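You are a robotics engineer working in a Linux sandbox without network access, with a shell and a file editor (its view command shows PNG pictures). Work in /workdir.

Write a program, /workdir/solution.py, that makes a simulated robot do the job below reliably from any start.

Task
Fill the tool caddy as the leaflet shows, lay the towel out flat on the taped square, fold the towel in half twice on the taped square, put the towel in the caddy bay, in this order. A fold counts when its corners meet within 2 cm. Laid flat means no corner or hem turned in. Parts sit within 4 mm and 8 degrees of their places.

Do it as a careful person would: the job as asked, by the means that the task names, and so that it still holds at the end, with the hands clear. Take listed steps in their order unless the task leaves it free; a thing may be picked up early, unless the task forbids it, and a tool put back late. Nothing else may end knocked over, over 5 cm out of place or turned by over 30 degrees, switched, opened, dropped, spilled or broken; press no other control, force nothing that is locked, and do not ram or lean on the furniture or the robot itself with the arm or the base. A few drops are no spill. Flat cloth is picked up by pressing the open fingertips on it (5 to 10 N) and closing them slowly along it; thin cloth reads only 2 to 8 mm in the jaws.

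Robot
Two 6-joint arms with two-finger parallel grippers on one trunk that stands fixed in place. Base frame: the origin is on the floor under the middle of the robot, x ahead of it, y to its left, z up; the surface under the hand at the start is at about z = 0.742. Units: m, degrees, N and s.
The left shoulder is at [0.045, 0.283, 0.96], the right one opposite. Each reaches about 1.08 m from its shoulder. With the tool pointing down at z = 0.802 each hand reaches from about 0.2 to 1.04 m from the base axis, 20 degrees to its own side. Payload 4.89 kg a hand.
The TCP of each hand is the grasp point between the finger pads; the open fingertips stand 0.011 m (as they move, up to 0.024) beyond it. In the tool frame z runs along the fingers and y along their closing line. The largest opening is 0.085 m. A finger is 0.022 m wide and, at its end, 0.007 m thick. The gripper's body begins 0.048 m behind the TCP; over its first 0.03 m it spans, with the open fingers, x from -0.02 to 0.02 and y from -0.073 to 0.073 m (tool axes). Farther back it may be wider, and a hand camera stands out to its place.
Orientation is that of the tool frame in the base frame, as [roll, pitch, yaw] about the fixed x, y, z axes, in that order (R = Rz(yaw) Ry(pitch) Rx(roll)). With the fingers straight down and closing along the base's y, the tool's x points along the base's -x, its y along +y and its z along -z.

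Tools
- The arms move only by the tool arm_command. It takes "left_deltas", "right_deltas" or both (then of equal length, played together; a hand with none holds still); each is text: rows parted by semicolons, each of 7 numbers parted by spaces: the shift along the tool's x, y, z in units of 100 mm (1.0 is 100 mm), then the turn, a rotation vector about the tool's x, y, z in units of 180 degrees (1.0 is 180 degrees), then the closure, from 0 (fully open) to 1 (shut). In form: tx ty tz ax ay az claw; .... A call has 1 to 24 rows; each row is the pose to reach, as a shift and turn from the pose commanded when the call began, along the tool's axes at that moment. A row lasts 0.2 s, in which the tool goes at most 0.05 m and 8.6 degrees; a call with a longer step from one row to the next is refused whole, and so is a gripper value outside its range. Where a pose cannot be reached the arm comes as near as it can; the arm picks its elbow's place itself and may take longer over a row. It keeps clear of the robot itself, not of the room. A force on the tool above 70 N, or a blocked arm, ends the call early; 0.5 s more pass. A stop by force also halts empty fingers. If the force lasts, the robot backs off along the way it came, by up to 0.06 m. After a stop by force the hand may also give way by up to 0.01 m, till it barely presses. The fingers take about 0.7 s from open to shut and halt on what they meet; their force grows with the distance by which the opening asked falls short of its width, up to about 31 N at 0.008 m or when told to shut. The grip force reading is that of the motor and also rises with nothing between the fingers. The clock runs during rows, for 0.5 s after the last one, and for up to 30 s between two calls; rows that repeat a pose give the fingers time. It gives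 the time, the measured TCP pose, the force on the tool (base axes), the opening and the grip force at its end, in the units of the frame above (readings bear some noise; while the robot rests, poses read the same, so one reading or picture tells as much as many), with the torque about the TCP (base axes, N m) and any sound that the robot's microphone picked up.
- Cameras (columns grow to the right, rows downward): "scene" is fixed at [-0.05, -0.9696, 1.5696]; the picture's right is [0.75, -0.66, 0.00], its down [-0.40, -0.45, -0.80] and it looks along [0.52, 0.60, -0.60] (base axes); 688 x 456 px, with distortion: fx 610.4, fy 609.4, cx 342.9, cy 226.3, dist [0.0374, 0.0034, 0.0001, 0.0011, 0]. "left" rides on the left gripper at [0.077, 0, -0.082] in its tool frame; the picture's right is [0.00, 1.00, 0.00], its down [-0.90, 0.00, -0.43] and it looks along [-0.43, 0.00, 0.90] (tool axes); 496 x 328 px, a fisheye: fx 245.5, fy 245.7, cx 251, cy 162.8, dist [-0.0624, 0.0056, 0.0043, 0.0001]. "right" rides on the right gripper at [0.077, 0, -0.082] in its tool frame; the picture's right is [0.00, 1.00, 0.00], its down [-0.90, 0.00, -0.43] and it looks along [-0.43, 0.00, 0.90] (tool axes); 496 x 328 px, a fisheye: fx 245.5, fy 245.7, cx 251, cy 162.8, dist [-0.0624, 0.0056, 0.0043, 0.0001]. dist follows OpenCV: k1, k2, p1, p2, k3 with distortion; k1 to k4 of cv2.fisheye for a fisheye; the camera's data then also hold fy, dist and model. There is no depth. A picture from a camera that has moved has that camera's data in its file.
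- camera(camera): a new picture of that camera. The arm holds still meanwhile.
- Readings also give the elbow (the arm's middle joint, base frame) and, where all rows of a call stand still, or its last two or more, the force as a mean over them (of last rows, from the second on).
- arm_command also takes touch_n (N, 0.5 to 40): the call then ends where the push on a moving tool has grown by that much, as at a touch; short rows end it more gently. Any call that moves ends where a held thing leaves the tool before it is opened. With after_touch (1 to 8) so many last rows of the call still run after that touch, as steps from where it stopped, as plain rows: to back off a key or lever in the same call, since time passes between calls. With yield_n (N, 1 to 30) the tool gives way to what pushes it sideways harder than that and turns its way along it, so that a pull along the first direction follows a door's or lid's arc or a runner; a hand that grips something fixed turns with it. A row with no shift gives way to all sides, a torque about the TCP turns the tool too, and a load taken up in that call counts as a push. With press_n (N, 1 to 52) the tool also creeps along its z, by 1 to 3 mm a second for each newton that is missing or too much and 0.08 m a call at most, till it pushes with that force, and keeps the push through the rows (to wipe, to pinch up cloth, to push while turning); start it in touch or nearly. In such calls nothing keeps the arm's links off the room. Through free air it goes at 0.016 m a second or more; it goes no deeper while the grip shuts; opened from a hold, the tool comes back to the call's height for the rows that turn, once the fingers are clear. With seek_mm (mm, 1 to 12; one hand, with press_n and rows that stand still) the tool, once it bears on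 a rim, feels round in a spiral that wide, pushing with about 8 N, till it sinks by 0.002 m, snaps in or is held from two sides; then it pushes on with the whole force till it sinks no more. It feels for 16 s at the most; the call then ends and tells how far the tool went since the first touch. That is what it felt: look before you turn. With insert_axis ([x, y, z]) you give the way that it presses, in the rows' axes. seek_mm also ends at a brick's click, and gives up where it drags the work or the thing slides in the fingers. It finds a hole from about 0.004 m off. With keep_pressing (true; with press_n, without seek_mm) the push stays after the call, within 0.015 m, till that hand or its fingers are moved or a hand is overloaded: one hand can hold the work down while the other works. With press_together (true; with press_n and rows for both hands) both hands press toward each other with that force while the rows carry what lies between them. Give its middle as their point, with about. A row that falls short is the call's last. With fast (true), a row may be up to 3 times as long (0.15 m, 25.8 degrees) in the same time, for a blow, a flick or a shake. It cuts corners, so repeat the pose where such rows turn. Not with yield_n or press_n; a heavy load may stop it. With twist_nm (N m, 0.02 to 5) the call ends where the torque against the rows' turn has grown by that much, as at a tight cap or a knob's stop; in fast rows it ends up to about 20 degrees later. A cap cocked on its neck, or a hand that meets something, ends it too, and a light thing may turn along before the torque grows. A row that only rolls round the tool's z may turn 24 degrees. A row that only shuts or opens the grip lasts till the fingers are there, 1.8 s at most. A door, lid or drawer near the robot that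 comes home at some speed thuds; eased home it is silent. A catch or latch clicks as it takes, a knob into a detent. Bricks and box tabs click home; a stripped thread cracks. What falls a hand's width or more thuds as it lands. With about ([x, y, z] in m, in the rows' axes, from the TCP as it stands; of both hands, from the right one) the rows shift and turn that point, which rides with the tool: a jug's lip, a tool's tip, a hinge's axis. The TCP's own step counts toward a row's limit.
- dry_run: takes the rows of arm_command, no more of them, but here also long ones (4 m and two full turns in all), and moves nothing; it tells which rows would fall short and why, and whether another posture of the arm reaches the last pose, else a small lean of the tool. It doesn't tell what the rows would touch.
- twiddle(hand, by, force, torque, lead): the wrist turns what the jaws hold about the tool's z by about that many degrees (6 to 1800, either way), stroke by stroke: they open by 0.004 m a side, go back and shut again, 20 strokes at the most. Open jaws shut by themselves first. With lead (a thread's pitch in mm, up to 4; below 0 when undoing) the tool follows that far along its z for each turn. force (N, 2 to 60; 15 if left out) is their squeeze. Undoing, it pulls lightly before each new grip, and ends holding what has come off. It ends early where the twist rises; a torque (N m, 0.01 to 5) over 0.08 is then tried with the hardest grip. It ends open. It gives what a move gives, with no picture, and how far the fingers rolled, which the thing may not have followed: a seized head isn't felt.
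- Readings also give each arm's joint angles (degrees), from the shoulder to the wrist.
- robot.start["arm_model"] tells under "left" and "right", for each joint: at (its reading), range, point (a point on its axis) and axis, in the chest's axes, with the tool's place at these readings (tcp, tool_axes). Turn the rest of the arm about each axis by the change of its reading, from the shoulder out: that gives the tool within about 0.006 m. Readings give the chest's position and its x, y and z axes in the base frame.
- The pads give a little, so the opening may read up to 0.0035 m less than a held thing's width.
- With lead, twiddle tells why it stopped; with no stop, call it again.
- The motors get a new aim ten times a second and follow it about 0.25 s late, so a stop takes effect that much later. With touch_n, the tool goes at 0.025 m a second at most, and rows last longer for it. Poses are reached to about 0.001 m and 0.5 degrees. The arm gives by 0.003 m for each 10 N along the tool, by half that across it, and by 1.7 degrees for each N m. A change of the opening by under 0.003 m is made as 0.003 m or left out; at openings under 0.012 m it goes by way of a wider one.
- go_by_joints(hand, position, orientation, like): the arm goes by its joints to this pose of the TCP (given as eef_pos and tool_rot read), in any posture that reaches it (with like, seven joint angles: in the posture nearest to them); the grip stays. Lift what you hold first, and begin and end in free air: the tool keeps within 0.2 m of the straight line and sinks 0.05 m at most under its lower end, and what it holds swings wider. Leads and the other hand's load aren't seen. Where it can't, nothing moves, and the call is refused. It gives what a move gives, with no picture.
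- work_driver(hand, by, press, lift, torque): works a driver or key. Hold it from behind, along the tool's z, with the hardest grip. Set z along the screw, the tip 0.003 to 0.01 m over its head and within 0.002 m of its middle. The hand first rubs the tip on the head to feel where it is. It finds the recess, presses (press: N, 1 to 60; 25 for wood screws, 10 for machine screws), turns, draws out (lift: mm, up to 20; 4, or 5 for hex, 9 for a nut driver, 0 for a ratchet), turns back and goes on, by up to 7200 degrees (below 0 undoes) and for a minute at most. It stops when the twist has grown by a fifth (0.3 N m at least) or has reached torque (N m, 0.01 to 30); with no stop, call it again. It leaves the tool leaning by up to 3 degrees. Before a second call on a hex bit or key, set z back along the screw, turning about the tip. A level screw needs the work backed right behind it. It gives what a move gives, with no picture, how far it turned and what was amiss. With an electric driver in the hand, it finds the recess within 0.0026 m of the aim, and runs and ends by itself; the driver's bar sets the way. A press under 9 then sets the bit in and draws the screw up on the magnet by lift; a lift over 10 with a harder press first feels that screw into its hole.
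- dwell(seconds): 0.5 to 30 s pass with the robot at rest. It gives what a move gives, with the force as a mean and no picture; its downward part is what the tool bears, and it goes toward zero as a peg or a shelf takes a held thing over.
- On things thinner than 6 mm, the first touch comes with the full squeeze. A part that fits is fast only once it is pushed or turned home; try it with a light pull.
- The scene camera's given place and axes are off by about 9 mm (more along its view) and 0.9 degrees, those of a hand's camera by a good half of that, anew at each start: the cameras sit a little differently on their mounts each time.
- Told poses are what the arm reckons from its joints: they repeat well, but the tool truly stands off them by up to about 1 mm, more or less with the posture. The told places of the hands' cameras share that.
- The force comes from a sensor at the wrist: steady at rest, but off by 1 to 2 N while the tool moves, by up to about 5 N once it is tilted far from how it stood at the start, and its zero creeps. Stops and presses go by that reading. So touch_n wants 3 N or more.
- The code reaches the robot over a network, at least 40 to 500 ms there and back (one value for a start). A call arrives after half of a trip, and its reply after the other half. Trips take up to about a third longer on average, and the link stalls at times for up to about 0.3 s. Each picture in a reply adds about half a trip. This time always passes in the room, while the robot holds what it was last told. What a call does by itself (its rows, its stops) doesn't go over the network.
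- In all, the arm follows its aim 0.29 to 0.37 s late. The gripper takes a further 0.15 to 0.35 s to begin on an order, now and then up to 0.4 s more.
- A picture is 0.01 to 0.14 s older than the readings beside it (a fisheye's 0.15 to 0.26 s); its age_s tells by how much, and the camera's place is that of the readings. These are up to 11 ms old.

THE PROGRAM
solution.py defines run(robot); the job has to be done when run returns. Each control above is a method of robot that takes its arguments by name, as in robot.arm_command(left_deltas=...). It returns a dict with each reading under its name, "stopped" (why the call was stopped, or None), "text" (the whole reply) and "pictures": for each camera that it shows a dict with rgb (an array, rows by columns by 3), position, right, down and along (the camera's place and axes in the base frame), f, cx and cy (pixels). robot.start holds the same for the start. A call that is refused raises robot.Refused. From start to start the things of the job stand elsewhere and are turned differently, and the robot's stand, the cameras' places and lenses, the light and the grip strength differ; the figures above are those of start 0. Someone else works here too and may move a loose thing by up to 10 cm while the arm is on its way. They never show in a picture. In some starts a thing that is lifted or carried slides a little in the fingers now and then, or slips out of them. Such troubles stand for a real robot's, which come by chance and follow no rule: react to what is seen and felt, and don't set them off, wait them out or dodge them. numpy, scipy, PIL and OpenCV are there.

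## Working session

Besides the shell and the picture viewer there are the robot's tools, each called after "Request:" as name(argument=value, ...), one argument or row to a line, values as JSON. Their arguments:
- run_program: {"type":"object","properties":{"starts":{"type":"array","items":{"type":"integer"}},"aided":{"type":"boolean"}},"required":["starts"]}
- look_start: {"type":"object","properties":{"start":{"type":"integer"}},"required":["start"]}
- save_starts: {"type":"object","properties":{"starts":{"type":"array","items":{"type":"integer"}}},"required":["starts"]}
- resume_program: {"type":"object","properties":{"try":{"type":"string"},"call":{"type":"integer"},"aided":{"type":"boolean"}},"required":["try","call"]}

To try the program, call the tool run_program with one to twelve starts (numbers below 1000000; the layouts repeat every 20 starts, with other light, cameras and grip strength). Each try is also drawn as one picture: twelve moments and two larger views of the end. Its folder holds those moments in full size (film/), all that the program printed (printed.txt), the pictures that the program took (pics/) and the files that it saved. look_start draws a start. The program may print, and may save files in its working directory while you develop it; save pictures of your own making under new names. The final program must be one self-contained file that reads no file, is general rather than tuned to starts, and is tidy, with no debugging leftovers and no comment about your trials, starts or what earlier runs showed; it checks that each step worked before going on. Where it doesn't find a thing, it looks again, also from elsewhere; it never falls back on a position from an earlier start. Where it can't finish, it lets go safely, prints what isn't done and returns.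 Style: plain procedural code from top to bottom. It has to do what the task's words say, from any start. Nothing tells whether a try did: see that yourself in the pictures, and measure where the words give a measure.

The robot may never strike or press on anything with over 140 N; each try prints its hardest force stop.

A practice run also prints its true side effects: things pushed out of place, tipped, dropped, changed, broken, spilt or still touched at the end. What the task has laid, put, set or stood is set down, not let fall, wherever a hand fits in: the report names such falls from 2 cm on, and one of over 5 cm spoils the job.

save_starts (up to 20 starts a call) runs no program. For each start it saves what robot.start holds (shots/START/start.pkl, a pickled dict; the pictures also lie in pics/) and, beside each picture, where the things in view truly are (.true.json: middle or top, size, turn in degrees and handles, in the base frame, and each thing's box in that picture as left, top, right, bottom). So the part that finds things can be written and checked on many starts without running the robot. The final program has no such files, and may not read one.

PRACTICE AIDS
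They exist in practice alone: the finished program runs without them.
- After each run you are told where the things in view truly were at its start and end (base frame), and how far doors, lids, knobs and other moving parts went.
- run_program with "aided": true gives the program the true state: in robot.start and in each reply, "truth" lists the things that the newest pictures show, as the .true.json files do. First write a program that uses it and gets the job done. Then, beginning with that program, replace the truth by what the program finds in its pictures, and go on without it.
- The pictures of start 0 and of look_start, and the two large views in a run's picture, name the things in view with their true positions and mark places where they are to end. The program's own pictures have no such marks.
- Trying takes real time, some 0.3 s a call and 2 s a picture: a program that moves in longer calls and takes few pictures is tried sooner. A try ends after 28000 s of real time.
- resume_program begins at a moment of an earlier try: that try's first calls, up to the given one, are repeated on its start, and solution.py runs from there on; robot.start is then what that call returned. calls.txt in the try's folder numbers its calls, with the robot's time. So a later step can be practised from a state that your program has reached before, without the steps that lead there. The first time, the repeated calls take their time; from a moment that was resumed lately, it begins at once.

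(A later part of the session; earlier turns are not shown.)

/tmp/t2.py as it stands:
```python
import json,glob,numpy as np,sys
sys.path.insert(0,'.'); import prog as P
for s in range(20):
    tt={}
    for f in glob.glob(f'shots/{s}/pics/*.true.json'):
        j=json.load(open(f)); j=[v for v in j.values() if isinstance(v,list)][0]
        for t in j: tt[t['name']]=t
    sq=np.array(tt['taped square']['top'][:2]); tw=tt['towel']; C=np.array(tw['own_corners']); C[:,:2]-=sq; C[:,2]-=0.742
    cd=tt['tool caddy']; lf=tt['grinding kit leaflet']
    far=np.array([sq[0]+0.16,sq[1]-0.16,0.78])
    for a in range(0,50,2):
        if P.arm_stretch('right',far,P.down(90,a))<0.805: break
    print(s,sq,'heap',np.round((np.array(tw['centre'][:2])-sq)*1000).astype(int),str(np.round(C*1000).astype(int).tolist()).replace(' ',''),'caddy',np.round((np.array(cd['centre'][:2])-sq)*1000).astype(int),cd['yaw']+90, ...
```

```bash
cd /workdir; grep -n "^def \|^class " prog.py; sed -n '560,920p' prog.py
```

```text
47:class Unfinished(Exception):
53:def unit(v):
57:def heading(yaw):
61:def bearing(v):
65:def nearest(angle, to, period=360):
69:def level(p, z):
73:def placed(place, points):
78:def relative(place, points):
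83:def down(yaw, pitch=0.0):
88:def finger_length(gap):
94:def arm_stretch(hand, p, turn):
105:def leaned(hand, p, turn, limit=0.80):
117:def pose(bot, hand):
122:def gap(bot, hand):
126:def plan_rows(bot, ways, step, rows):
144:def move(bot, ways, step=0.045, rows=1, hold=0, **options):
166:def travel(bot, ways, **how):
174:def hop(bot, hand, p, turn, opening=None, height=0.90):
187:def project(pic, points):
196:def sample(pic, image, points):
201:def remounted(pic, error):
208:def white_balance(rgb):
216:def ramp(v, low, high):
220:def describe(raw, error, gain, tcp, turn, opening):
247:def look(bot, hand):
254:def look_from(bot, hand, eye, yaw, pitch=0.0, opening=None):
262:def grid(place, size, cell, z):
269:def within(points, middle, size):
273:def match(pic, pattern, around, span, yaws, z, cell):
298:def circle(radius, z, count=48):
303:def rectangle(size, z, spacing=0.004, corner=0.01):
314:def fit_outline(pic, image, outline, place, reaches):
339:def fit_mount(sightings, place):
362:def caddy_pattern(points):
371:def tray_pattern(points):
377:def find_caddy(pic, known=None):
385:def find_hole(pic, caddy, part):
396:def sight_holes(pic, caddy):
403:def find_tray(pic, known=None):
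414:def find_bowl(pic, part, around, span, foot):
430:def is_seated(pic, caddy, part):
440:def search(bot, find, what):
449:def placing_yaw(caddy):
454:def calibrate_right(bot):
476:def locate_part(bot, part):
499:def holds(bot, part):
503:def carry_part(bot, part, way, **how):
511:def let_go_of_part(bot, part):
516:def pick_part(bot, part):
532:def locate_hole(bot, part):
548:def insert_part(bot, part, foot):
573:def square_blade(bot, part):
581:def check_seat(bot, part):
592:def seat_part(bot, part):
606:def fill_caddy(bot):
615:def square_pattern(points):
619:def find_square(pic):
624:def sight_tape(pic, square):
638:def calibrate_left(bot):
657:def towel_outline(pic, region, z, caddy=None):
673:def fit_sides(outline, yaw=0.0):
687:def resampled(outline):
695:def find_corners(outline):
715:def find_hem(outline):
731:def hem_grips(outline, hem, inset):
740:def park_right(bot):
750:def view_towel(bot, middle, height):
757:def find_towel(bot, around, height):
774:def tips(hand, point, yaw, opening=0.0, both=False, splay=0.0):
792:def fingertips(bot, hand):
797:def rise(bot, hands, height):
807:def load(bot, hand):
814:def press_evenly(bot, hands, span):
832:def pinch_spot(grip, bite):
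838:def hover(bot, grips, bite):
849:def pinch(bot, grips, bite):
866:def holds_cloth(bot, hands):
870:def hold_poses(grips, stations):
876:def let_go_of_edge(bot, grips, pull):
882:def spread(bot, outline, hem, middle):
899:def start(robot):
904:def run(robot):
        if move(bot, {"right": [(at_rim + 0.003 * Z, turn)]}, touch_n=4):
            move(bot, {"right": [(at_rim + (part.floor - BLOCK_TOP - 0.005) * Z, turn)]}, step=0.002, touch_n=4)
        if depth() < BLOCK_TOP - part.floor - 0.002:
            move(bot, {"right": [()]}, rows=10, press_n=5)
        if depth() < 0.005:
            move(bot, {"right": [()]}, rows=3, press_n=8, seek_mm=4)
        if depth() > 0.005:
            return True
        if not carry_part(bot, part, [(level(pose(bot, "right")[0], CARRY_HEIGHT + part.grip),)], step=0.02):
            return False
    raise Unfinished("the %s would not go into its hole" % part.name)


def square_blade(bot, part):
    """Pinches the seated spatula's flat blade, which turns it along the row."""
    tcp, turn = pose(bot, "right")
    move(bot, {"right": [(None, None, 0.022)]})
    travel(bot, {"right": [(tcp + (part.height - part.grip + 0.006) * Z, turn)]}, step=0.02)
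    move(bot, {"right": [(None, None, 0.0)]}, rows=8, hold=3)


def check_seat(bot, part):
    for back in (0.06, 0.04, 0.08):
        yaw = placing_yaw(bot.caddy)
        pic = look_from(bot, "right", placed(bot.caddy, [0, part.hole, 0.98]) - back * heading(yaw), yaw, 0, OPEN)
        caddy = find_caddy(pic, bot.caddy)
        bot.caddy = search(bot, find_caddy, "caddy") if caddy is None else caddy
        if is_seated(pic, bot.caddy, part):
            return True
    return False


def seat_part(bot, part):
    for _ in range(5):
        foot = pick_part(bot, part)
        if foot is None:
            continue
        inserted = insert_part(bot, part, foot)
        if inserted and part.name == "spatula":
            square_blade(bot, part)
        let_go_of_part(bot, part)
        if inserted and check_seat(bot, part):
            return
    raise Unfinished("the %s could not be put in its place" % part.name)


def fill_caddy(bot):
    calibrate_right(bot)
    bot.tray = search(bot, find_tray, "tray")
    for part in PARTS:
        seat_part(bot, part)


# ---------------------------------------------------------------- the taped square

def square_pattern(points):
    return [("yellow", within(points, (0, 0), (SQUARE,) * 2) & ~within(points, (0, 0), (SQUARE - 2 * TAPE,) * 2), 1.0)]


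def find_square(pic):
    place, score = match(pic, square_pattern, (0.6, 0.2), 0.25, range(-45, 45, 3), TABLE, 0.006)
    return place if score > 0.4 else None


def sight_tape(pic, square):
    """The edges of the tape that a picture shows, as a sighting for fit_mount."""
    outer, inner = rectangle((SQUARE,) * 2, TABLE, 0.01, 0.025), rectangle((SQUARE - 2 * TAPE,) * 2, TABLE, 0.01)
    points, normals = np.r_[outer[0], inner[0]], np.r_[-outer[1], inner[1]]
    seen = placed(square, points)
    across = placed((0, 0, square[2]), normals)
    steps = np.linspace(-0.02, 0.02, 81)
    lines = seen[:, None] + steps[:, None] * across[:, None]
    rise = gaussian_filter1d(sample(pic, pic.rgb[..., 0] - pic.rgb[..., 2], lines), 2.5, axis=1, order=1, mode="nearest")
    seen += steps[rise.argmax(axis=1), None] * across
    clear = (sample(pic, pic.yellow * pic.free, seen + 0.006 * across) > 0.5) & (sample(pic, pic.green * pic.free, seen - 0.007 * across) > 0.5)
    return pic, seen[clear], points[clear], normals[clear]


def calibrate_left(bot):
    """Finds the taped square and, from its edges seen from several sides, how the left camera sits."""
    for x, y in ((0.56, 0.22), (0.62, 0.12), (0.48, 0.32)):
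        square = find_square(look_from(bot, "left", np.array([x, y, 1.22]), 0, -12, OPEN))
        if square is None:
            continue
        sightings = [sight_tape(look_from(bot, "left", placed(square, eye), yaw, pitch), square) for eye, yaw, pitch in (
            ((-0.02, 0.02, 1.2), 0, -12), ((-0.05, 0.08, 1.12), -70, -5), ((-0.05, -0.03, 1.12), 55, -8),
            ((-0.13, 0.02, 1.06), 0, 8))]
        if min(len(sighting[1]) for sighting in sightings) > 60:
            mount, square, misfit = fit_mount(sightings, square)
            if misfit < 0.6:
                bot.mount["left"], bot.square = mount, square
                return
    raise Unfinished("the taped square was not found")


# ---------------------------------------------------------------- seeing the towel

def towel_outline(pic, region, z, caddy=None):
    """The outline, anticlockwise, of the red-checked thing within a region (place, size) at the height z; or None."""
    ground = grid(*region, CELL, z)
    cloth = sample(pic, (pic.white + pic.red) * pic.free, ground) > 0.5
    if caddy is not None:
        for rim in (TABLE, BLOCK_TOP):
            hiding = pic.position + (ground - pic.position) * (rim - pic.position[2]) / (z - pic.position[2])
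            cloth &= ~within(relative(caddy, hiding.reshape(-1, 3)), (CADDY_MIDDLE, 0), np.add(CADDY_SIZE, 0.008)).reshape(cloth.shape)
    count, labels = cv2.connectedComponents(cv2.morphologyEx(cloth.astype(np.uint8), cv2.MORPH_OPEN, np.ones((3, 3))))
    checks = np.bincount(labels.ravel(), sample(pic, pic.red, ground).ravel(), count)[1:] * CELL ** 2
    if count < 2 or checks.max() < 2e-4:
        return None
    rim = max(cv2.findContours((labels == checks.argmax() + 1).astype(np.uint8), cv2.RETR_EXTERNAL, cv2.CHAIN_APPROX_NONE)[0], key=len)
    return resampled(ground[rim[:, 0, 1], rim[:, 0, 0]])


def fit_sides(outline, yaw=0.0):
    """The corners of the four-sided figure that fits an outline, anticlockwise from the near right one as seen along yaw."""
    yaw = nearest(cv2.minAreaRect(outline[:, :2].astype(np.float32))[2], yaw, 90)
    own = relative((0, 0, yaw), outline)[:, :2]
    own = (own - own.min(axis=0)) / np.ptp(own, axis=0) - 0.5
    lines = []
    for axis, sign in ((0, -1), (1, -1), (0, 1), (1, 1)):
        side = outline[(sign * own[:, axis] > abs(own[:, 1 - axis])) & (abs(own[:, 1 - axis]) < 0.42), :2]
        dx, dy, x, y = cv2.fitLine(side.astype(np.float32), cv2.DIST_L1, 0, 1e-4, 1e-4).ravel()
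        lines.append([dy, -dx, dx * y - dy * x])
    corners = np.cross(lines, np.roll(lines, -1, axis=0))
    return np.c_[corners[:, :2] / corners[:, 2:], np.full(4, TABLE)]


def resampled(outline):
    """The outline smoothed, with its points CELL apart."""
    ring = gaussian_filter1d(outline, 1.0, axis=0, mode="wrap")
    ring = np.r_[ring, ring[:1]]
    run = np.r_[0, np.linalg.norm(np.diff(ring, axis=0), axis=1).cumsum()]
    return np.array([np.interp(np.arange(0, run[-1], CELL), run, v) for v in ring.T]).T


def find_corners(outline):
    """The points of an outline that may be the towel's own corners, in the outline's order.

    Each has its tip, its inward bearing, its place on the outline, how much of the tip is missing, and a score.
    """
    before, after = (np.roll(outline, k, axis=0) - outline for k in (16, -16))
    angles = np.degrees(np.arctan2(np.cross(after, before)[:, 2], np.sum(after * before, axis=1))) % 360
    corners = []
    for i in np.flatnonzero((angles < 130) & (angles == minimum_filter1d(angles, 29, mode="wrap"))):
        arms = [np.take(outline, i + side * np.arange(7, 23), axis=0, mode="wrap") for side in (-1, 1)]
        ways = [unit(arm[8:].mean(axis=0) - arm[:8].mean(axis=0)) for arm in arms]
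        bend = sum(np.cross(arm - arm.mean(axis=0), way)[:, 2].std() for arm, way in zip(arms, ways))
        angle = (bearing(ways[0]) - bearing(ways[1])) % 360
        back = np.linalg.lstsq(np.c_[ways[0], -ways[1]], arms[1].mean(axis=0) - arms[0].mean(axis=0), rcond=None)[0]
        blunt = np.linalg.norm(arms[0].mean(axis=0) + back[0] * ways[0] - outline, axis=1).min()
        corners.append(SimpleNamespace(tip=outline[i], inward=bearing(ways[1]) + angle / 2, index=i, blunt=blunt,
                                       score=1 - abs(angle - 88) / 60 - bend / 0.004 - min(blunt, 0.012) / 0.03))
    return corners


def find_hem(outline):
    """The two corners, one for each hand, that are most likely the ends of one free hem facing away from the robot."""
    best = SimpleNamespace(score=-np.inf)
    for first, second in permutations(find_corners(outline), 2):
        count = (second.index - first.index) % len(outline)
        hem = np.take(outline, first.index + np.arange(count + 1), axis=0, mode="wrap")[:, :2].astype(np.float32)
        hull = cv2.convexHull(hem)
        notch = max(cv2.pointPolygonTest(hull, tuple(map(float, p)), True) for p in hem[::3])
        facing = np.sin(np.radians(bearing(second.tip - first.tip)))
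        score = (first.score + second.score + min(facing, 0.5) - notch / 0.03
                 - max(0.23 - count * CELL, count * CELL - 0.30, 0) / 0.06)
        if score > best.score:
            best = SimpleNamespace(ends={"right": first, "left": second}, length=count * CELL, score=score)
    return best


def hem_grips(outline, hem, inset):
    """For each hand, the point of the hem that lies inset from its end, and the bearing of the hem's outside there."""
    grips = {}
    for hand, side in SIDES.items():
        stretch = np.take(outline, hem.ends[hand].index - side * int(inset / CELL) + np.arange(-12, 13), axis=0, mode="wrap")
        grips[hand] = level(stretch.mean(axis=0), TABLE), bearing(stretch[13:].mean(axis=0) - stretch[:12].mean(axis=0)) - 90
    return grips


def park_right(bot):
    """Draws the right hand back toward the robot, then aside."""
    here, turn = pose(bot, "right")
    rest = np.array([0.40, bot.square[1] - 0.58, 1.02])
    if np.linalg.norm(here - rest) > 0.03:
        high = level(here, max(here[2], 0.92))
        back = np.array([min(here[0], max(0.45, bot.square[0] - 0.05)), here[1], high[2]])
        travel(bot, {"right": [(high, leaned("right", high, turn)), (back, down(45)), (rest, down(45), OPEN)]})


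def view_towel(bot, middle, height):
    """The towel's outline as seen from above a point; or None."""
    park_right(bot)
    pic = look_from(bot, "left", level(middle, TABLE + height), 0, -12, OPEN)
    return towel_outline(pic, ((*middle[:2], 0), (0.7, 0.7)), TABLE + 0.002, bot.caddy)


def find_towel(bot, around, height):
    """The towel's outline as seen from straight above it. Looks where it is expected, then all over the square."""
    for shift in ((0, 0, 0), None, (-0.12, -0.12, 0), (0.12, 0.12, 0), (0.12, -0.12, 0), (-0.12, 0.12, 0)):
        middle = around if shift is None or not any(shift) else placed(bot.square, shift)
        outline = view_towel(bot, middle, height if shift == (0, 0, 0) else 0.46)
        for _ in range(3):
            if outline is None:
                break
            seen = (outline.min(axis=0) + outline.max(axis=0)) / 2
            if np.linalg.norm((seen - middle)[:2]) < 0.035:
                return outline
            middle, outline = seen, view_towel(bot, seen, height)
    raise Unfinished("the towel was not found")


# ---------------------------------------------------------------- handling cloth

def tips(hand, point, yaw, opening=0.0, both=False, splay=0.0):
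    """The waypoint that has the fingertips on either side of point, leaned no more than the reach demands.

    With both, the hand leans only in the way that keeps both fingertips at one height.
    With splay, it leans that much toward its camera's side to begin with.
    """
    def stretch(turn):
        return arm_stretch(hand, point - 0.022 * turn.apply(Z), turn)

    axis = heading(yaw + 90) if both else heading(bearing(point - [0.06, 0.42 * SIDES[hand], 0]) + 90)
    for angle in range(46):
        turn = min((Rotation.from_rotvec(side * angle * axis, degrees=True) * down(yaw, splay) for side in (1, -1)), key=stretch)
        if stretch(turn) < 0.80:
            break
    low = 0.011 * abs(turn.apply(X)[2]) + (opening / 2 + 0.007) * abs(turn.apply(Y)[2])
    return point - finger_length(opening) * turn.apply(Z) + low * Z, turn, opening


def fingertips(bot, hand):
    tcp, turn = pose(bot, hand)
    return tcp + finger_length(gap(bot, hand)) * turn.apply(Z)


def rise(bot, hands, height):
    """Lifts the hands straight up till their fingertips are that far over the table."""
    ways = {}
    for hand in hands:
        tcp, turn = pose(bot, hand)
        tcp[2] = max(tcp[2], TABLE + height + 0.024)
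        ways[hand] = [(tcp, leaned(hand, tcp, turn, 0.812))]
    travel(bot, ways, step=0.03)


def load(bot, hand):
    """The force on a hand along its fingers, and the torque about the line between its fingertips' middles."""
    turn = pose(bot, hand)[1]
    force, torque = (turn.inv().apply(bot.reading[hand + name]) for name in ("_ft_force", "_torque"))
    return np.array([force[2], torque[0] + 0.022 * force[1]])


def press_evenly(bot, hands, span):
    """Presses the open fingertips down, rolling each hand until both of them bear."""
    idle = {hand: load(bot, hand) for hand in hands}
    rolls = dict.fromkeys(hands, 0.0)
    for _ in range(7):
        move(bot, {hand: [(None, pose(bot, hand)[1] * Rotation.from_euler("x", rolls[hand], degrees=True))]
                   for hand in hands}, hold=2, press_n=PRESS)
        for hand in hands:
            force, torque = load(bot, hand) - idle[hand]
            uneven = np.clip(torque / (max(-force, 4.0) * span / 2), -1, 1)
            if abs(uneven) < 0.5:
                rolls[hand] = 0.0
            else:
                rolls[hand] = np.clip(2 * rolls[hand], -1.6, 1.6) if uneven * rolls[hand] > 0 else 0.4 * uneven
        if not any(rolls.values()):
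            return


def pinch_spot(grip, bite):
    """The point between the open fingertips for pinching an edge, and their opening."""
    opening = bite + 0.016
    return grip.point - (bite - opening / 2) * heading(grip.out), opening


def hover(bot, grips, bite):
    """Brings the open fingers over the edge points to be pinched."""
    rise(bot, grips, 0.10)
    ways = {}
    for hand, grip in grips.items():
        point, opening = pinch_spot(grip, bite)
        ways[hand] = [tips(hand, level(point, 0.90 if hand == "right" else 0.85), grip.yaw, opening, False, grip.splay),
                      tips(hand, point + 0.05 * Z, grip.yaw, opening, True, grip.splay)]
    travel(bot, ways)


def pinch(bot, grips, bite):
    """Presses the hovering fingers on both sides of an edge and closes them, the one on the cloth keeping its place."""
    ways = {}
    for hand, grip in grips.items():
        point, opening = pinch_spot(grip, bite)
        ways[hand] = [tips(hand, point + z * Z, grip.yaw, opening, True, grip.splay) for z in (0.03, 0.012, 0.005, 0.003)]
    move(bot, ways, hold=3)
    press_evenly(bot, grips, opening + 0.007)
    shares = [*zip(np.linspace(0.15, 0.85, 5), np.linspace(opening, 0.02, 6)[1:]), (1.0, 0.0)]
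    move(bot, {hand: [(pose(bot, hand)[0] - share * (opening / 2 - 0.005) * heading(grip.out), None, width)
                      for share, width in shares] for hand, grip in grips.items()}, hold=4, press_n=PRESS)
    for _ in range(4):
        if min(bot.reading[hand + "_grasp_force"] for hand in grips) < 12:
            bot.reading = bot.robot.dwell(seconds=0.5)
    return {hand: gap(bot, hand) for hand in grips}


def holds_cloth(bot, hands):
    return all(bot.opening[hand] == 0 and gap(bot, hand) > 0.0008 for hand in hands)


def hold_poses(grips, stations):
    """Waypoints for two hands that hold one edge. A station is (its middle, the bearing of its outside, their distance)."""
    return {hand: [tips(hand, middle + grip.side * width / 2 * heading(out + 90), grip.yaw + out - grip.out, splay=grip.splay)
                   for middle, out, width in stations] for hand, grip in grips.items()}


def let_go_of_edge(bot, grips, pull):
    """Opens the hands with a last pull, so that the pinched edge springs open and sinks down without a pleat."""
    move(bot, {hand: [(pose(bot, hand)[0] + pull, None, 0.05)] for hand in grips}, hold=3)
    rise(bot, grips, 0.07)


def spread(bot, outline, hem, middle):
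    """Lifts the towel by one hem, pulls that taut and lays the towel out around middle."""
    grips = {hand: SimpleNamespace(point=point, out=out, yaw=out - 90 * SIDES[hand], side=SIDES[hand], splay=0)
             for hand, (point, out) in hem_grips(outline, hem, INSET).items()}
    hover(bot, grips, BITE)
    pinch(bot, grips, BITE)
    rise(bot, HANDS, 0.07)
    high = np.array([max(middle[0] - 0.20, 0.30), middle[1], TABLE + 0.36])
    end = level(middle + (TOWEL[0] / 2 - 0.052) * X, TABLE + 0.025)
    move(bot, hold_poses(grips, [(high, 0, hem.length - 2 * INSET - 0.025)]), step=0.04, hold=1)
    move(bot, hold_poses(grips, [(high, 0, TOWEL[0] - 2 * INSET)]), step=0.002, touch_n=3)
    width = np.linalg.norm(fingertips(bot, "left") - fingertips(bot, "right")) - 0.005
    way = high + 0.03 * X - 0.06 * Z, end - 0.07 * X + 0.035 * Z, end
    move(bot, hold_poses(grips, [(point, 0, width) for point in way]), step=0.03)
    let_go_of_edge(bot, grips, 0.025 * X)


def start(robot):
    return SimpleNamespace(robot=robot, reading=robot.start, gain={}, opening={hand: OPEN for hand in HANDS},
                           mount={hand: np.zeros(6) for hand in HANDS})


def run(robot):
    bot = start(robot)
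    hop(bot, "left", np.array([0.45, 0.45, 1.05]), down(0))
    fill_caddy(bot)
```

```bash
cd /workdir; sed -n '1,300p' prog.py
```

```text
"""Fills the tool caddy, lays the towel flat, folds it twice and puts it in the caddy's bay."""
from itertools import permutations
from types import SimpleNamespace

import cv2
import numpy as np
from scipy.ndimage import gaussian_filter1d, map_coordinates, minimum_filter1d
from scipy.optimize import least_squares
from scipy.spatial.transform import Rotation

# Lengths are in metres and angles in degrees. The place of a thing on the table is (x, y, yaw).
X, Y, Z = np.eye(3)
HANDS = ("left", "right")
SIDES = {"left": 1, "right": -1}
TABLE = 0.742
OPEN = 0.085
CAMERA = np.array([0.077, 0.0, -0.082])      # in the tool frame
TABLE_COLOUR = np.array([0.51, 0.685, 0.60])  # where white is (1, 1, 1)

# The caddy's frame lies in the middle of its block; the bay is at -x and the holes run along y.
BLOCK_TOP = 0.770
BLOCK_SIZE = (0.074, 0.244)
CADDY_MIDDLE, CADDY_SIZE = -0.115, (0.310, 0.250)
BAY_MIDDLE, BAY_SIZE, BAY_FLOOR = -0.152, (0.228, 0.242), 0.746
# The tray's frame lies in its middle; the parts stand along x.
TRAY_SIZE, TRAY_RIM, TRAY_FLOOR = (0.300, 0.085), 0.7545, 0.746
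BOWL_RADIUS = 0.0238                          # inside the rim of the mortar and of the sieve
CARRY_HEIGHT = 0.865                          # of a carried part's foot: over the tallest standing part
CELL = 0.0015                                 # of the maps of the table on which the towel is traced
TOWEL = (0.350, 0.290)
PRESS = 7                                     # of the fingertips on cloth, in N
BITE = 0.033                                  # how far from its edge the towel is pinched
INSET = 0.036                                 # and how far from the corner
SQUARE, TAPE = 0.458, 0.019                   # the taped square's outer side, and the tape's width

# In the leaflet's order. stand: x on the tray; hole, bore, floor: y, radius and bottom of its hole;
# grip: the TCP's height over its foot; width: what the jaws read; turn: the hand's yaw on the tray;
# colour: of a tall part's shaft (the two bowls have none).
PARTS = [SimpleNamespace(**dict(zip("name colour height stand hole bore floor grip width turn".split(), row))) for row in (
    ("mortar", None, 0.030, -0.113, 0.0894, 0.0247, 0.760, 0.036, 0.058, 0),
    ("sieve", None, 0.028, -0.040, 0.0218, 0.0228, 0.762, 0.037, 0.050, 0),
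    ("pestle", "white", 0.074, 0.018, -0.0304, 0.0108, 0.748, 0.064, 0.014, 0),
    ("brush", "red", 0.102, 0.069, -0.0693, 0.0067, 0.748, 0.064, 0.012, 0),
    ("spatula", "yellow", 0.112, 0.120, -0.1053, 0.0045, 0.748, 0.069, 0.008, 90))]


class Unfinished(Exception):
    """A step could not be done."""


# ---------------------------------------------------------------- geometry

def unit(v):
    return np.asarray(v, float) / np.linalg.norm(v)


def heading(yaw):
    return np.array([np.cos(np.radians(yaw)), np.sin(np.radians(yaw)), 0.0])


def bearing(v):
    return np.degrees(np.arctan2(v[1], v[0]))


def nearest(angle, to, period=360):
    return (angle - to + period / 2) % period - period / 2 + to


def level(p, z):
    return np.array([p[0], p[1], z])


def placed(place, points):
    """Points given in the frame of a thing on the table, in the base frame."""
    return Rotation.from_euler("z", place[2], degrees=True).apply(points) + level(place, 0.0)


def relative(place, points):
    """Points in the base frame, in the frame of a thing on the table."""
    return Rotation.from_euler("z", -place[2], degrees=True).apply(points - level(place, 0.0))


def down(yaw, pitch=0.0):
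    """Fingers down and closing across the heading yaw, the camera behind them; pitch tips them ahead."""
    return Rotation.from_euler("ZY", [yaw, 180 - pitch], degrees=True)


def finger_length(gap):
    """How far the fingertips stand beyond the TCP."""
    return np.interp(gap, [0, 0.02, 0.035, 0.05, 0.06, 0.07, 0.085],
                     [0.024, 0.0238, 0.023, 0.0215, 0.0195, 0.017, 0.012])


def arm_stretch(hand, p, turn):
    """How far the wrist is from the shoulder, in the plane of the arm."""
    side = 1 if hand == "left" else -1
    axis = turn.apply(Z)
    wrist = p - 0.242 * axis - [0.06, 0.42 * side, 0.96]
    azimuth = bearing(wrist) + side * np.degrees(np.arcsin(min(1.0, 0.134 / np.hypot(*wrist[:2]))))
    normal = heading(azimuth + 90)
    wrist = wrist - 0.1 * unit(np.cross(axis, normal))
    return np.linalg.norm(wrist - normal * (wrist @ normal))


def leaned(hand, p, turn, limit=0.80):
    """The orientation turn, leaned away from the shoulder as far as it takes to reach p."""
    axis = unit(np.cross(p - [0.06, 0.42 if hand == "left" else -0.42, 0], Z))
    for angle in range(0, 60, 2):
        lean = Rotation.from_rotvec(axis * angle, degrees=True) * turn
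        if arm_stretch(hand, p, lean) < limit:
            break
    return lean


# ---------------------------------------------------------------- moving

def pose(bot, hand):
    return (np.array(bot.reading[hand + "_eef_pos"]),
            Rotation.from_euler("xyz", bot.reading[hand + "_tool_rot"], degrees=True))


def gap(bot, hand):
    return bot.reading[hand + "_finger_gap"]


def plan_rows(bot, ways, step, rows):
    """Cuts the ways of one or both hands into rows that pass their waypoints at the same moments."""
    paths = {hand: [(*pose(bot, hand), bot.opening[hand])] for hand in ways}
    for k in range(max(map(len, ways.values()))):
        legs, count = {}, rows
        for hand, way in ways.items():
            start = paths[hand][-1]
            given = (*way[min(k, len(way) - 1)], None, None, None)
            p, turn, opening = (old if new is None else new for old, new in zip(start, given))
            legs[hand] = start, p - start[0], (start[1].inv() * turn).as_rotvec(), opening - start[2]
            count = max(count, np.linalg.norm(legs[hand][1]) / step, np.degrees(np.linalg.norm(legs[hand][2])) / 8)
        count = int(np.ceil(count))
        for hand, ((p, turn, opening), shift, spin, widen) in legs.items():
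            paths[hand] += [(p + f * shift, turn * Rotation.from_rotvec(f * spin), opening + f * widen)
                            for f in np.arange(1, count + 1) / count]
    return paths


def move(bot, ways, step=0.045, rows=1, hold=0, **options):
    """Moves the hands through waypoints (TCP place, orientation, opening; None or left out keeps it).

    Returns False where a touch, a force or the arm's reach cut the move short.
    """
    paths = {hand: path + path[-1:] * hold for hand, path in plan_rows(bot, ways, step, rows).items()}
    for first in range(0, len(paths[next(iter(ways))]) - 1, 24):
        deltas = {}
        for hand, path in paths.items():
            origin, back = path[first][0], path[first][1].inv()
            lines = []
            for p, turn, opening in path[first + 1:first + 25]:
                row = [*back.apply(p - origin) * 10, *(back * turn).as_rotvec() / np.pi, np.clip(1 - opening / OPEN, 0, 1)]
                lines.append(" ".join("%.5f" % v for v in row))
                bot.opening[hand] = opening
            deltas[hand + "_deltas"] = ";".join(lines)
        bot.reading = bot.robot.arm_command(**deltas, **options)
        if bot.reading["stopped"] or "out of reach" in bot.reading["text"]:
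            return False
    return True


def travel(bot, ways, **how):
    """A move through free air, which has to arrive."""
    if not move(bot, ways, **how):
        ends = {hand: path[-1][0] for hand, path in plan_rows(bot, ways, 1.0, 1).items()}
        if bot.reading["stopped"] or any(np.linalg.norm(pose(bot, h)[0] - ends[h]) > 0.02 for h in ways):
            raise Unfinished("an arm was stopped on its way")


def hop(bot, hand, p, turn, opening=None, height=0.90):
    """Goes to a pose, staying over height on the way."""
    here, held = pose(bot, hand)
    way = [(p, turn, opening)]
    if p[2] < height:
        way.insert(0, (level(p, height), leaned(hand, level(p, height), turn), opening))
    if here[2] < height - 0.002:
        way.insert(0, (level(here, height), leaned(hand, level(here, height), held)))
    travel(bot, {hand: way})


# ---------------------------------------------------------------- seeing

def project(pic, points):
    """Pixel coordinates (column, row) of points in the base frame."""
    q = (points - pic.position) @ pic.axes.T
    r = np.hypot(q[..., 0], q[..., 1]) + 1e-12
    angle = np.arctan2(r, q[..., 2])
    scale = angle * np.polyval([*pic.dist[::-1], 1.0], np.minimum(angle, 1.4) ** 2) / r
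    return pic.centre + pic.focal * scale[..., None] * q[..., :2]


def sample(pic, image, points):
    uv = project(pic, points)
    return map_coordinates(image, [uv[..., 1], uv[..., 0]], order=1, output=float)


def remounted(pic, error):
    """The picture with its camera shifted (error[:3]) and turned (error[3:], radians) in its own axes."""
    position, axes = pic.told
    return SimpleNamespace(**{**vars(pic), "position": position + error[:3] @ axes,
                              "axes": Rotation.from_rotvec(error[3:]).as_matrix().T @ axes})


def white_balance(rgb):
    """The gains that give the green table top its known colour."""
    pixels = rgb.reshape(-1, 3)
    pixels = pixels[(pixels[:, 1] > 35) & (pixels[:, 1] > pixels[:, 2]) & (pixels[:, 1] < 240)]
    greenness = np.log(pixels[:, 1] / (pixels[:, 0] + 1))
    return TABLE_COLOUR / np.median(pixels[greenness > np.percentile(greenness, 92) - 0.08], axis=0)


def ramp(v, low, high):
    return np.clip((v - low) / (high - low), 0, 1)


def describe(raw, error, gain, tcp, turn, opening):
    """A hand camera's picture as maps of its colours, and of where the fingers leave the view free."""
    told = np.array(raw["position"]), np.array([raw["right"], raw["down"], raw["along"]])
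    pic = remounted(SimpleNamespace(told=told, dist=list(raw["dist"]), centre=np.array([raw["cx"], raw["cy"]]),
                                    focal=np.array([raw["f"], raw["fy"]])), error)
    pic.rgb = (raw["rgb"] * gain).astype(np.float32)
    red, green, blue = np.log(cv2.GaussianBlur(pic.rgb, (0, 0), 0.7) + 0.03).transpose(2, 0, 1)
    pic.light = pic.rgb.mean(axis=2)
    lit = ramp(pic.light, 0.15, 0.25)
    pic.blue = ramp(blue - green, 0.15, 0.35) * ramp(pic.light, 0.05, 0.12)
    pic.green = ramp(green - red, 0.10, 0.20) * ramp(blue - green, 0.15, 0.0) * lit
    pic.yellow = ramp(green - blue, 0.35, 0.7) * lit
    pic.brass = cv2.dilate(ramp(green - blue, 0.25, 0.4) * (1 - pic.green) * lit, np.ones((7, 7)))
    pic.red = ramp(red - green, 0.3, 0.6) * (1 - pic.yellow) * lit
    pic.white = ramp(pic.light, 0.35, 0.55) * (1 - pic.green) * (1 - pic.blue) * (1 - pic.yellow) * (1 - pic.red)

    free = cv2.morphologyEx((raw["rgb"].max(axis=2) > 12).astype(np.uint8), cv2.MORPH_CLOSE, np.ones((41, 41)))
    free = cv2.erode(free, np.ones((7, 7)), borderValue=0)
    for side in (-1, 1):
        for x, ys, zs in ((0.012, (-0.002, 0.014), (-0.03, finger_length(opening))),
                          (0.020, (-0.009, 0.034), (-0.07, finger_length(opening) - 0.040))):
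            box = [[a, side * (opening / 2 + b), c] for a in (-x, 0, x) for b in ys for c in zs]
            cv2.fillConvexPoly(free, cv2.convexHull(project(pic, tcp + turn.apply(box)).astype(np.int32)), 0)
    pic.free = free.astype(np.float32)
    return pic


def look(bot, hand):
    raw = bot.robot.camera(camera=hand)["pictures"][hand]
    if hand not in bot.gain:
        bot.gain[hand] = white_balance(raw["rgb"].astype(float))
    return describe(raw, bot.mount[hand], bot.gain[hand], *pose(bot, hand), gap(bot, hand))


def look_from(bot, hand, eye, yaw, pitch=0.0, opening=None):
    """Takes the camera to the point eye and takes a picture."""
    turn = down(yaw, pitch)
    turn = leaned(hand, eye - turn.apply(CAMERA), turn)
    hop(bot, hand, eye - turn.apply(CAMERA), turn, opening)
    return look(bot, hand)


def grid(place, size, cell, z):
    """Points on a level rectangle about a place; the first index runs along its x."""
    xs, ys = (cell * np.arange(-int(s / 2 / cell), int(s / 2 / cell) + 1) for s in size)
    x, y = np.meshgrid(xs, ys, indexing="ij")
    return level(place, z) + x[..., None] * heading(place[2]) + y[..., None] * heading(place[2] + 90)


def within(points, middle, size):
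    return (abs(points[..., 0] - middle[0]) < size[0] / 2) & (abs(points[..., 1] - middle[1]) < size[1] / 2)


def match(pic, pattern, around, span, yaws, z, cell):
    """The place within span of around where a pattern fits best, and its score (1 at best).

    pattern(points) gives (colour, region, weight) triples for points in the thing's own frame.
    """
    extent = 0.0
    probe = grid((0, 0, 0), (1.0, 1.0), 0.01, 0.0)
    for _, region, _ in pattern(probe):
        extent = max(extent, 2 * np.linalg.norm(probe[region], axis=1).max() + 0.02)
    ground = grid((*around[:2], 0), (2 * span + extent,) * 2, cell, z)
    free = sample(pic, pic.free, ground).astype(np.float32)
    maps = {colour: sample(pic, getattr(pic, colour), ground).astype(np.float32) * free for colour, _, _ in pattern(probe)}
    best = (-np.inf, None)
    for yaw in yaws:
        own, score = grid((0, 0, -yaw), (extent, extent), cell, 0.0), 0.0
        for colour, region, weight in pattern(own):
            kernel = (region / region.sum()).astype(np.float32)
            seen = cv2.matchTemplate(free, kernel, cv2.TM_CCORR)
            score += weight * 1.1 * cv2.matchTemplate(maps[colour], kernel, cv2.TM_CCORR) / (seen + 0.1)
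        i, j = np.unravel_index(score.argmax(), score.shape)
        if score[i, j] > best[0]:
            best = (score[i, j], np.array([*ground[i + len(own) // 2, j + len(own) // 2, :2], yaw]))
    return best[1], best[0]


def circle(radius, z, count=48):
    normals = np.array([heading(a) for a in np.arange(count) * 360 / count])
    return normals * radius + z * Z, normals
```

```bash
cd /workdir; cat solution.py; cat dev/t2.py; cat dev/wrap.py
```

```text
import sys; sys.path.insert(0,'/workdir/dev')
from fu import *
def job(bot):
    k=ticket('p'); sign=(1,-1,1)[k%3]; inset=(0.05,0.065,0.08,None)[k%4]
    res(k,'far' if sign>0 else 'near',inset)
    hop(bot,'right',np.array([0.40,-0.40,1.05]),down(45)); look(bot,'right')
    calibrate_left(bot); sq=level(bot.square,TABLE); bot.caddy=tcaddy(); mid=sq+[0.0,0.03,0]
    o=seen(bot,'heap',sq-[0.07,0.06,0],0.35); hem=find_hem(o)
    P.spread(bot,o,hem,mid)
    seen(bot,'flat',mid,0.45); res('lay',state(),mm(corners().mean(axis=0)-mid))
    if truth('towel')['lies_open']<0.93: return
    K=corners(); held,fr=((2,3),(1,0)) if sign>0 else ((1,0),(2,3))
    G=edge({'left':K[held[0]],'right':K[held[1]]},sign,dict(left=P.INSET,right=P.INSET),1); res('  grab',grab(bot,G,0.033))
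    c=np.array([np.clip(0.58,sq[0]-0.03,sq[0]+0.03),sq[1],TABLE]); way=30-90*sign
    way,E=under2(bot,G,way,c+0.0875*heading(way),lambda:dict(zip(HANDS,corners()[list(fr)])))
    o=seen(bot,'once',c,0.35); K=corners(); res('  ONCE',mm(inframe(K[held[0]]-K[fr[0]],way)),mm(inframe(K[held[1]]-K[fr[1]],way)),state(),'free moved',mm(inframe((K[fr[0]]+K[fr[1]])/2-E,way)))
    if max(np.linalg.norm(K[1]-K[2]),np.linalg.norm(K[0]-K[3]))>0.03: return
    Q=fit_sides(o,30)   # near right, far right, far left, near left as seen along the spine
    s2=1 if sq[0]<0.53 or inset else -1; ends,other=({'left':Q[2],'right':Q[1]},{'left':Q[3],'right':Q[0]})[::s2]
    op='right' if sign>0 else 'left'; sp=[h for h in HANDS if h!=op][0]
    if inset:
        G=edge(ends,s2,{h:inset for h in HANDS}); G={'left':G[op]}; G['left'].yaw=nearest(G['left'].yaw,-45)
    else: G=edge(ends,s2,{op:0.055,sp:0.025},1,14)
    res('  grab',s2,grab(bot,G,0.036))
    way=flip2(bot,G,(ends['left']+ends['right'])/2,(other['left']+other['right'])/2)
    seen(bot,'twice',c,0.3); show(bot,'twice',way,other[op],(),False); res('  SPREAD',spreadof(),'top',truth('towel')['top_z'])
def run(robot):
    guarded(job,begin(robot))
"""dev helpers for the towel code in prog.py"""
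import sys; sys.path.insert(0,'/workdir/dev')
from wrap import *
from prog import *
def corners(): return np.array(truth('towel')['own_corners'])
def mm(v): return str(np.round(np.array(v)*1000).astype(int).tolist()).replace(' ','')
def rel(i,j): K=corners(); return '%d-%d:%s'%(i,j,mm(K[i]-K[j]))
def spreadof(): K=corners(); return int(1000*max(np.linalg.norm(a-b) for a in K for b in K))
def state():
    t=truth('towel'); C=corners(); d=lambda i,j:int(1000*np.linalg.norm(C[i]-C[j]))
    return '01:%d 12:%d 23:%d 03:%d z%s open %.2f top %d'%(d(0,1),d(1,2),d(2,3),d(0,3),mm(C[:,2]-TABLE),t['lies_open'],1000*(t['top_z']-TABLE))
def rels(b=1): return ' '.join(rel(i,b) for i in range(4) if i!=b)+' top %d SPREAD %d'%(1000*(truth('towel')['top_z']-TABLE),spreadof())
def peek(bot,tag='peek'): D['tag']=tag; look(bot,'left')
def tcaddy():
    t=truth('tool caddy'); a=t['yaw']+90; return np.r_[(np.array(t['centre'])+0.115*heading(a))[:2],a]
def seen(bot,tag,c,h): D['tag']=tag; return P.find_towel(bot,c,h)
def spy_pinch():
    """logs how far the corners moved in each pinch"""
    orig=P.pinch
    def spy(bot,spots,opening,drifts):
        K=corners(); g=orig(bot,spots,opening,drifts); msg=' '.join('%s%.1f'%(h[0],1000*g[h]) for h in g)
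        if D.get('spy'): peek(bot,'pinched'); msg+=' moved '+mm((corners()-K)[:,:2])
        res('   pinch',msg); return g
    P.pinch=spy
def resume(robot,square,caddy=None):
    bot=begin(robot); bot.square=np.array(square,float); bot.caddy=caddy
    for h in HANDS: bot.opening[h]=0.0 if gap(bot,h)<0.009 else min(OPEN,gap(bot,h))
    return bot
def dry(bot,ways):
    deltas={}
    for h,way in ways.items():
        o,R=pose(bot,h); back=R.inv()
        deltas[h+'_deltas']=';'.join(' '.join('%.5f'%v for v in [*back.apply(p-o)*10,*(back*t).as_rotvec()/np.pi,np.clip(1-g/OPEN,0,1)]) for p,t,g in way)
    try: return bot.robot.dry_run(**deltas)['text']
    except Exception as e: return 'REFUSED '+str(e)
"""dev harness: logs calls, saves pictures with truth."""
import sys, pickle, time, builtins, traceback, os, shutil, inspect
sys.path.insert(0,'/workdir')
import numpy as np
import prog as P
D={'n':0,'calls':0,'t0':time.time(),'truth':{},'bot':None}
def log(*a):
    with open('log.txt','a') as f: builtins.print(*a,file=f)
def res(*a):
    with open('res.txt','a') as f: builtins.print(*a,file=f)
    log('##',*a)
SKIP=('move','travel','hop','look','look_from','arm_command','camera','where','f','<lambda>','<module>','wrapped','carry_part','rise','view_towel','<dictcomp>','spy')
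def where():
    fr=sys._getframe(1)
    while fr and (fr.f_code.co_name in SKIP or fr.f_code.co_filename.endswith('wrap.py')): fr=fr.f_back
    part=fr.f_locals.get('part') if fr else None
    return (fr.f_code.co_name if fr else '?')+('-'+part.name if hasattr(part,'name') else '')
def short(v):
    if isinstance(v,np.ndarray): return str(np.round(v,4).tolist()).replace(' ','') if v.size<13 else 'arr%s'%(v.shape,)
    if isinstance(v,(tuple,list)): return '('+','.join(short(x) for x in v[:8])+')'
    if isinstance(v,(float,np.floating)): return '%.4f'%v
    if isinstance(v,dict): return v.get('name') or '{'+','.join('%s:%s'%(k,short(x)) for k,x in v.items())+'}'
    if hasattr(v,'__dict__'): return 'ns'
    return str(v)[:60]
class Proxy:
    def __init__(s,robot): s.r=robot; s.start=robot.start; s.Refused=robot.Refused; s.note(robot.start)
    def note(s,r):
        for t in r.get('truth') or []: D['truth'][t['name']]=t
    def arm_command(s,**kw):
        r=s.r.arm_command(**kw); D['calls']+=1
        hs=[h for h in P.HANDS if h+'_deltas' in kw]
        extra=[l[:170] for l in r['text'].split('\n') if l and not l.startswith(('clock','left_','right_','chest','left joints','right joints'))]
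        log('%3d %6.1f %4.0f %-18s'%(D['calls'],r['clock'],time.time()-D['t0'],where()),' | '.join('%s %s F%s%s gap %.4f g%.0f'%(h[0],r[h+'_eef_pos'],r[h+'_ft_force'],' T%s R%s'%(r[h+'_torque'],r[h+'_tool_rot']) if 'press_n' in kw or D.get('torque') else '',r[h+'_finger_gap'],r[h+'_grasp_force']) for h in hs).replace(', ',','),{k:v for k,v in kw.items() if 'deltas' not in k} or '',extra or '')
        return r
    def dwell(s,**kw): D['calls']+=1; return s.r.dwell(**kw)
    def dry_run(s,**kw): D['calls']+=1; return s.r.dry_run(**kw)
    def go_by_joints(s,**kw): D['calls']+=1; return s.r.go_by_joints(**kw)
    def camera(s,camera):
        r=s.r.camera(camera=camera); D['calls']+=1; D['n']+=1; s.note(r); bot=D['bot']; tag=D.pop('tag',None) or where()
        d=dict(pic=r['pictures'][camera],truth=r.get('truth'),r={k:v for k,v in bot.reading.items() if k not in('pictures','truth','arm_model')},tag=tag,cam=camera)
        if camera in bot.gain: d.update(gain=bot.gain[camera],mount=bot.mount[camera])
        pickle.dump(d,open('p%03d_%s_%s.pkl'%(D['n'],camera,tag),'wb'))
        log('%3d   pic %d %s %s'%(D['calls'],D['n'],camera,tag))
        return r
def watch(*names):
    for name in names:
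        def make(fn,name):
            def wrapped(*a,**k):
                v=fn(*a,**k); log('      %s(%s) -> %s'%(name,','.join(x.name for x in a if hasattr(x,'name')),short(v))); return v
            return wrapped
        setattr(P,name,make(getattr(P,name),name))
def begin(robot):
    shutil.copy('/workdir/prog.py','prog_used.py')
    D['bot']=bot=P.start(Proxy(robot)); return bot
def truth(name): return D['truth'].get(name)
def guarded(fn,*a):
    try: fn(*a); return True
    except Exception as e:
        log(traceback.format_exc()); res('FAILED',repr(e)[:200]); return False
def ticket(tag):
    for k in range(100):
        try: os.close(os.open(f'/tmp/ticket_{tag}_{k}',os.O_CREAT|os.O_EXCL)); return k
        except FileExistsError: pass
```

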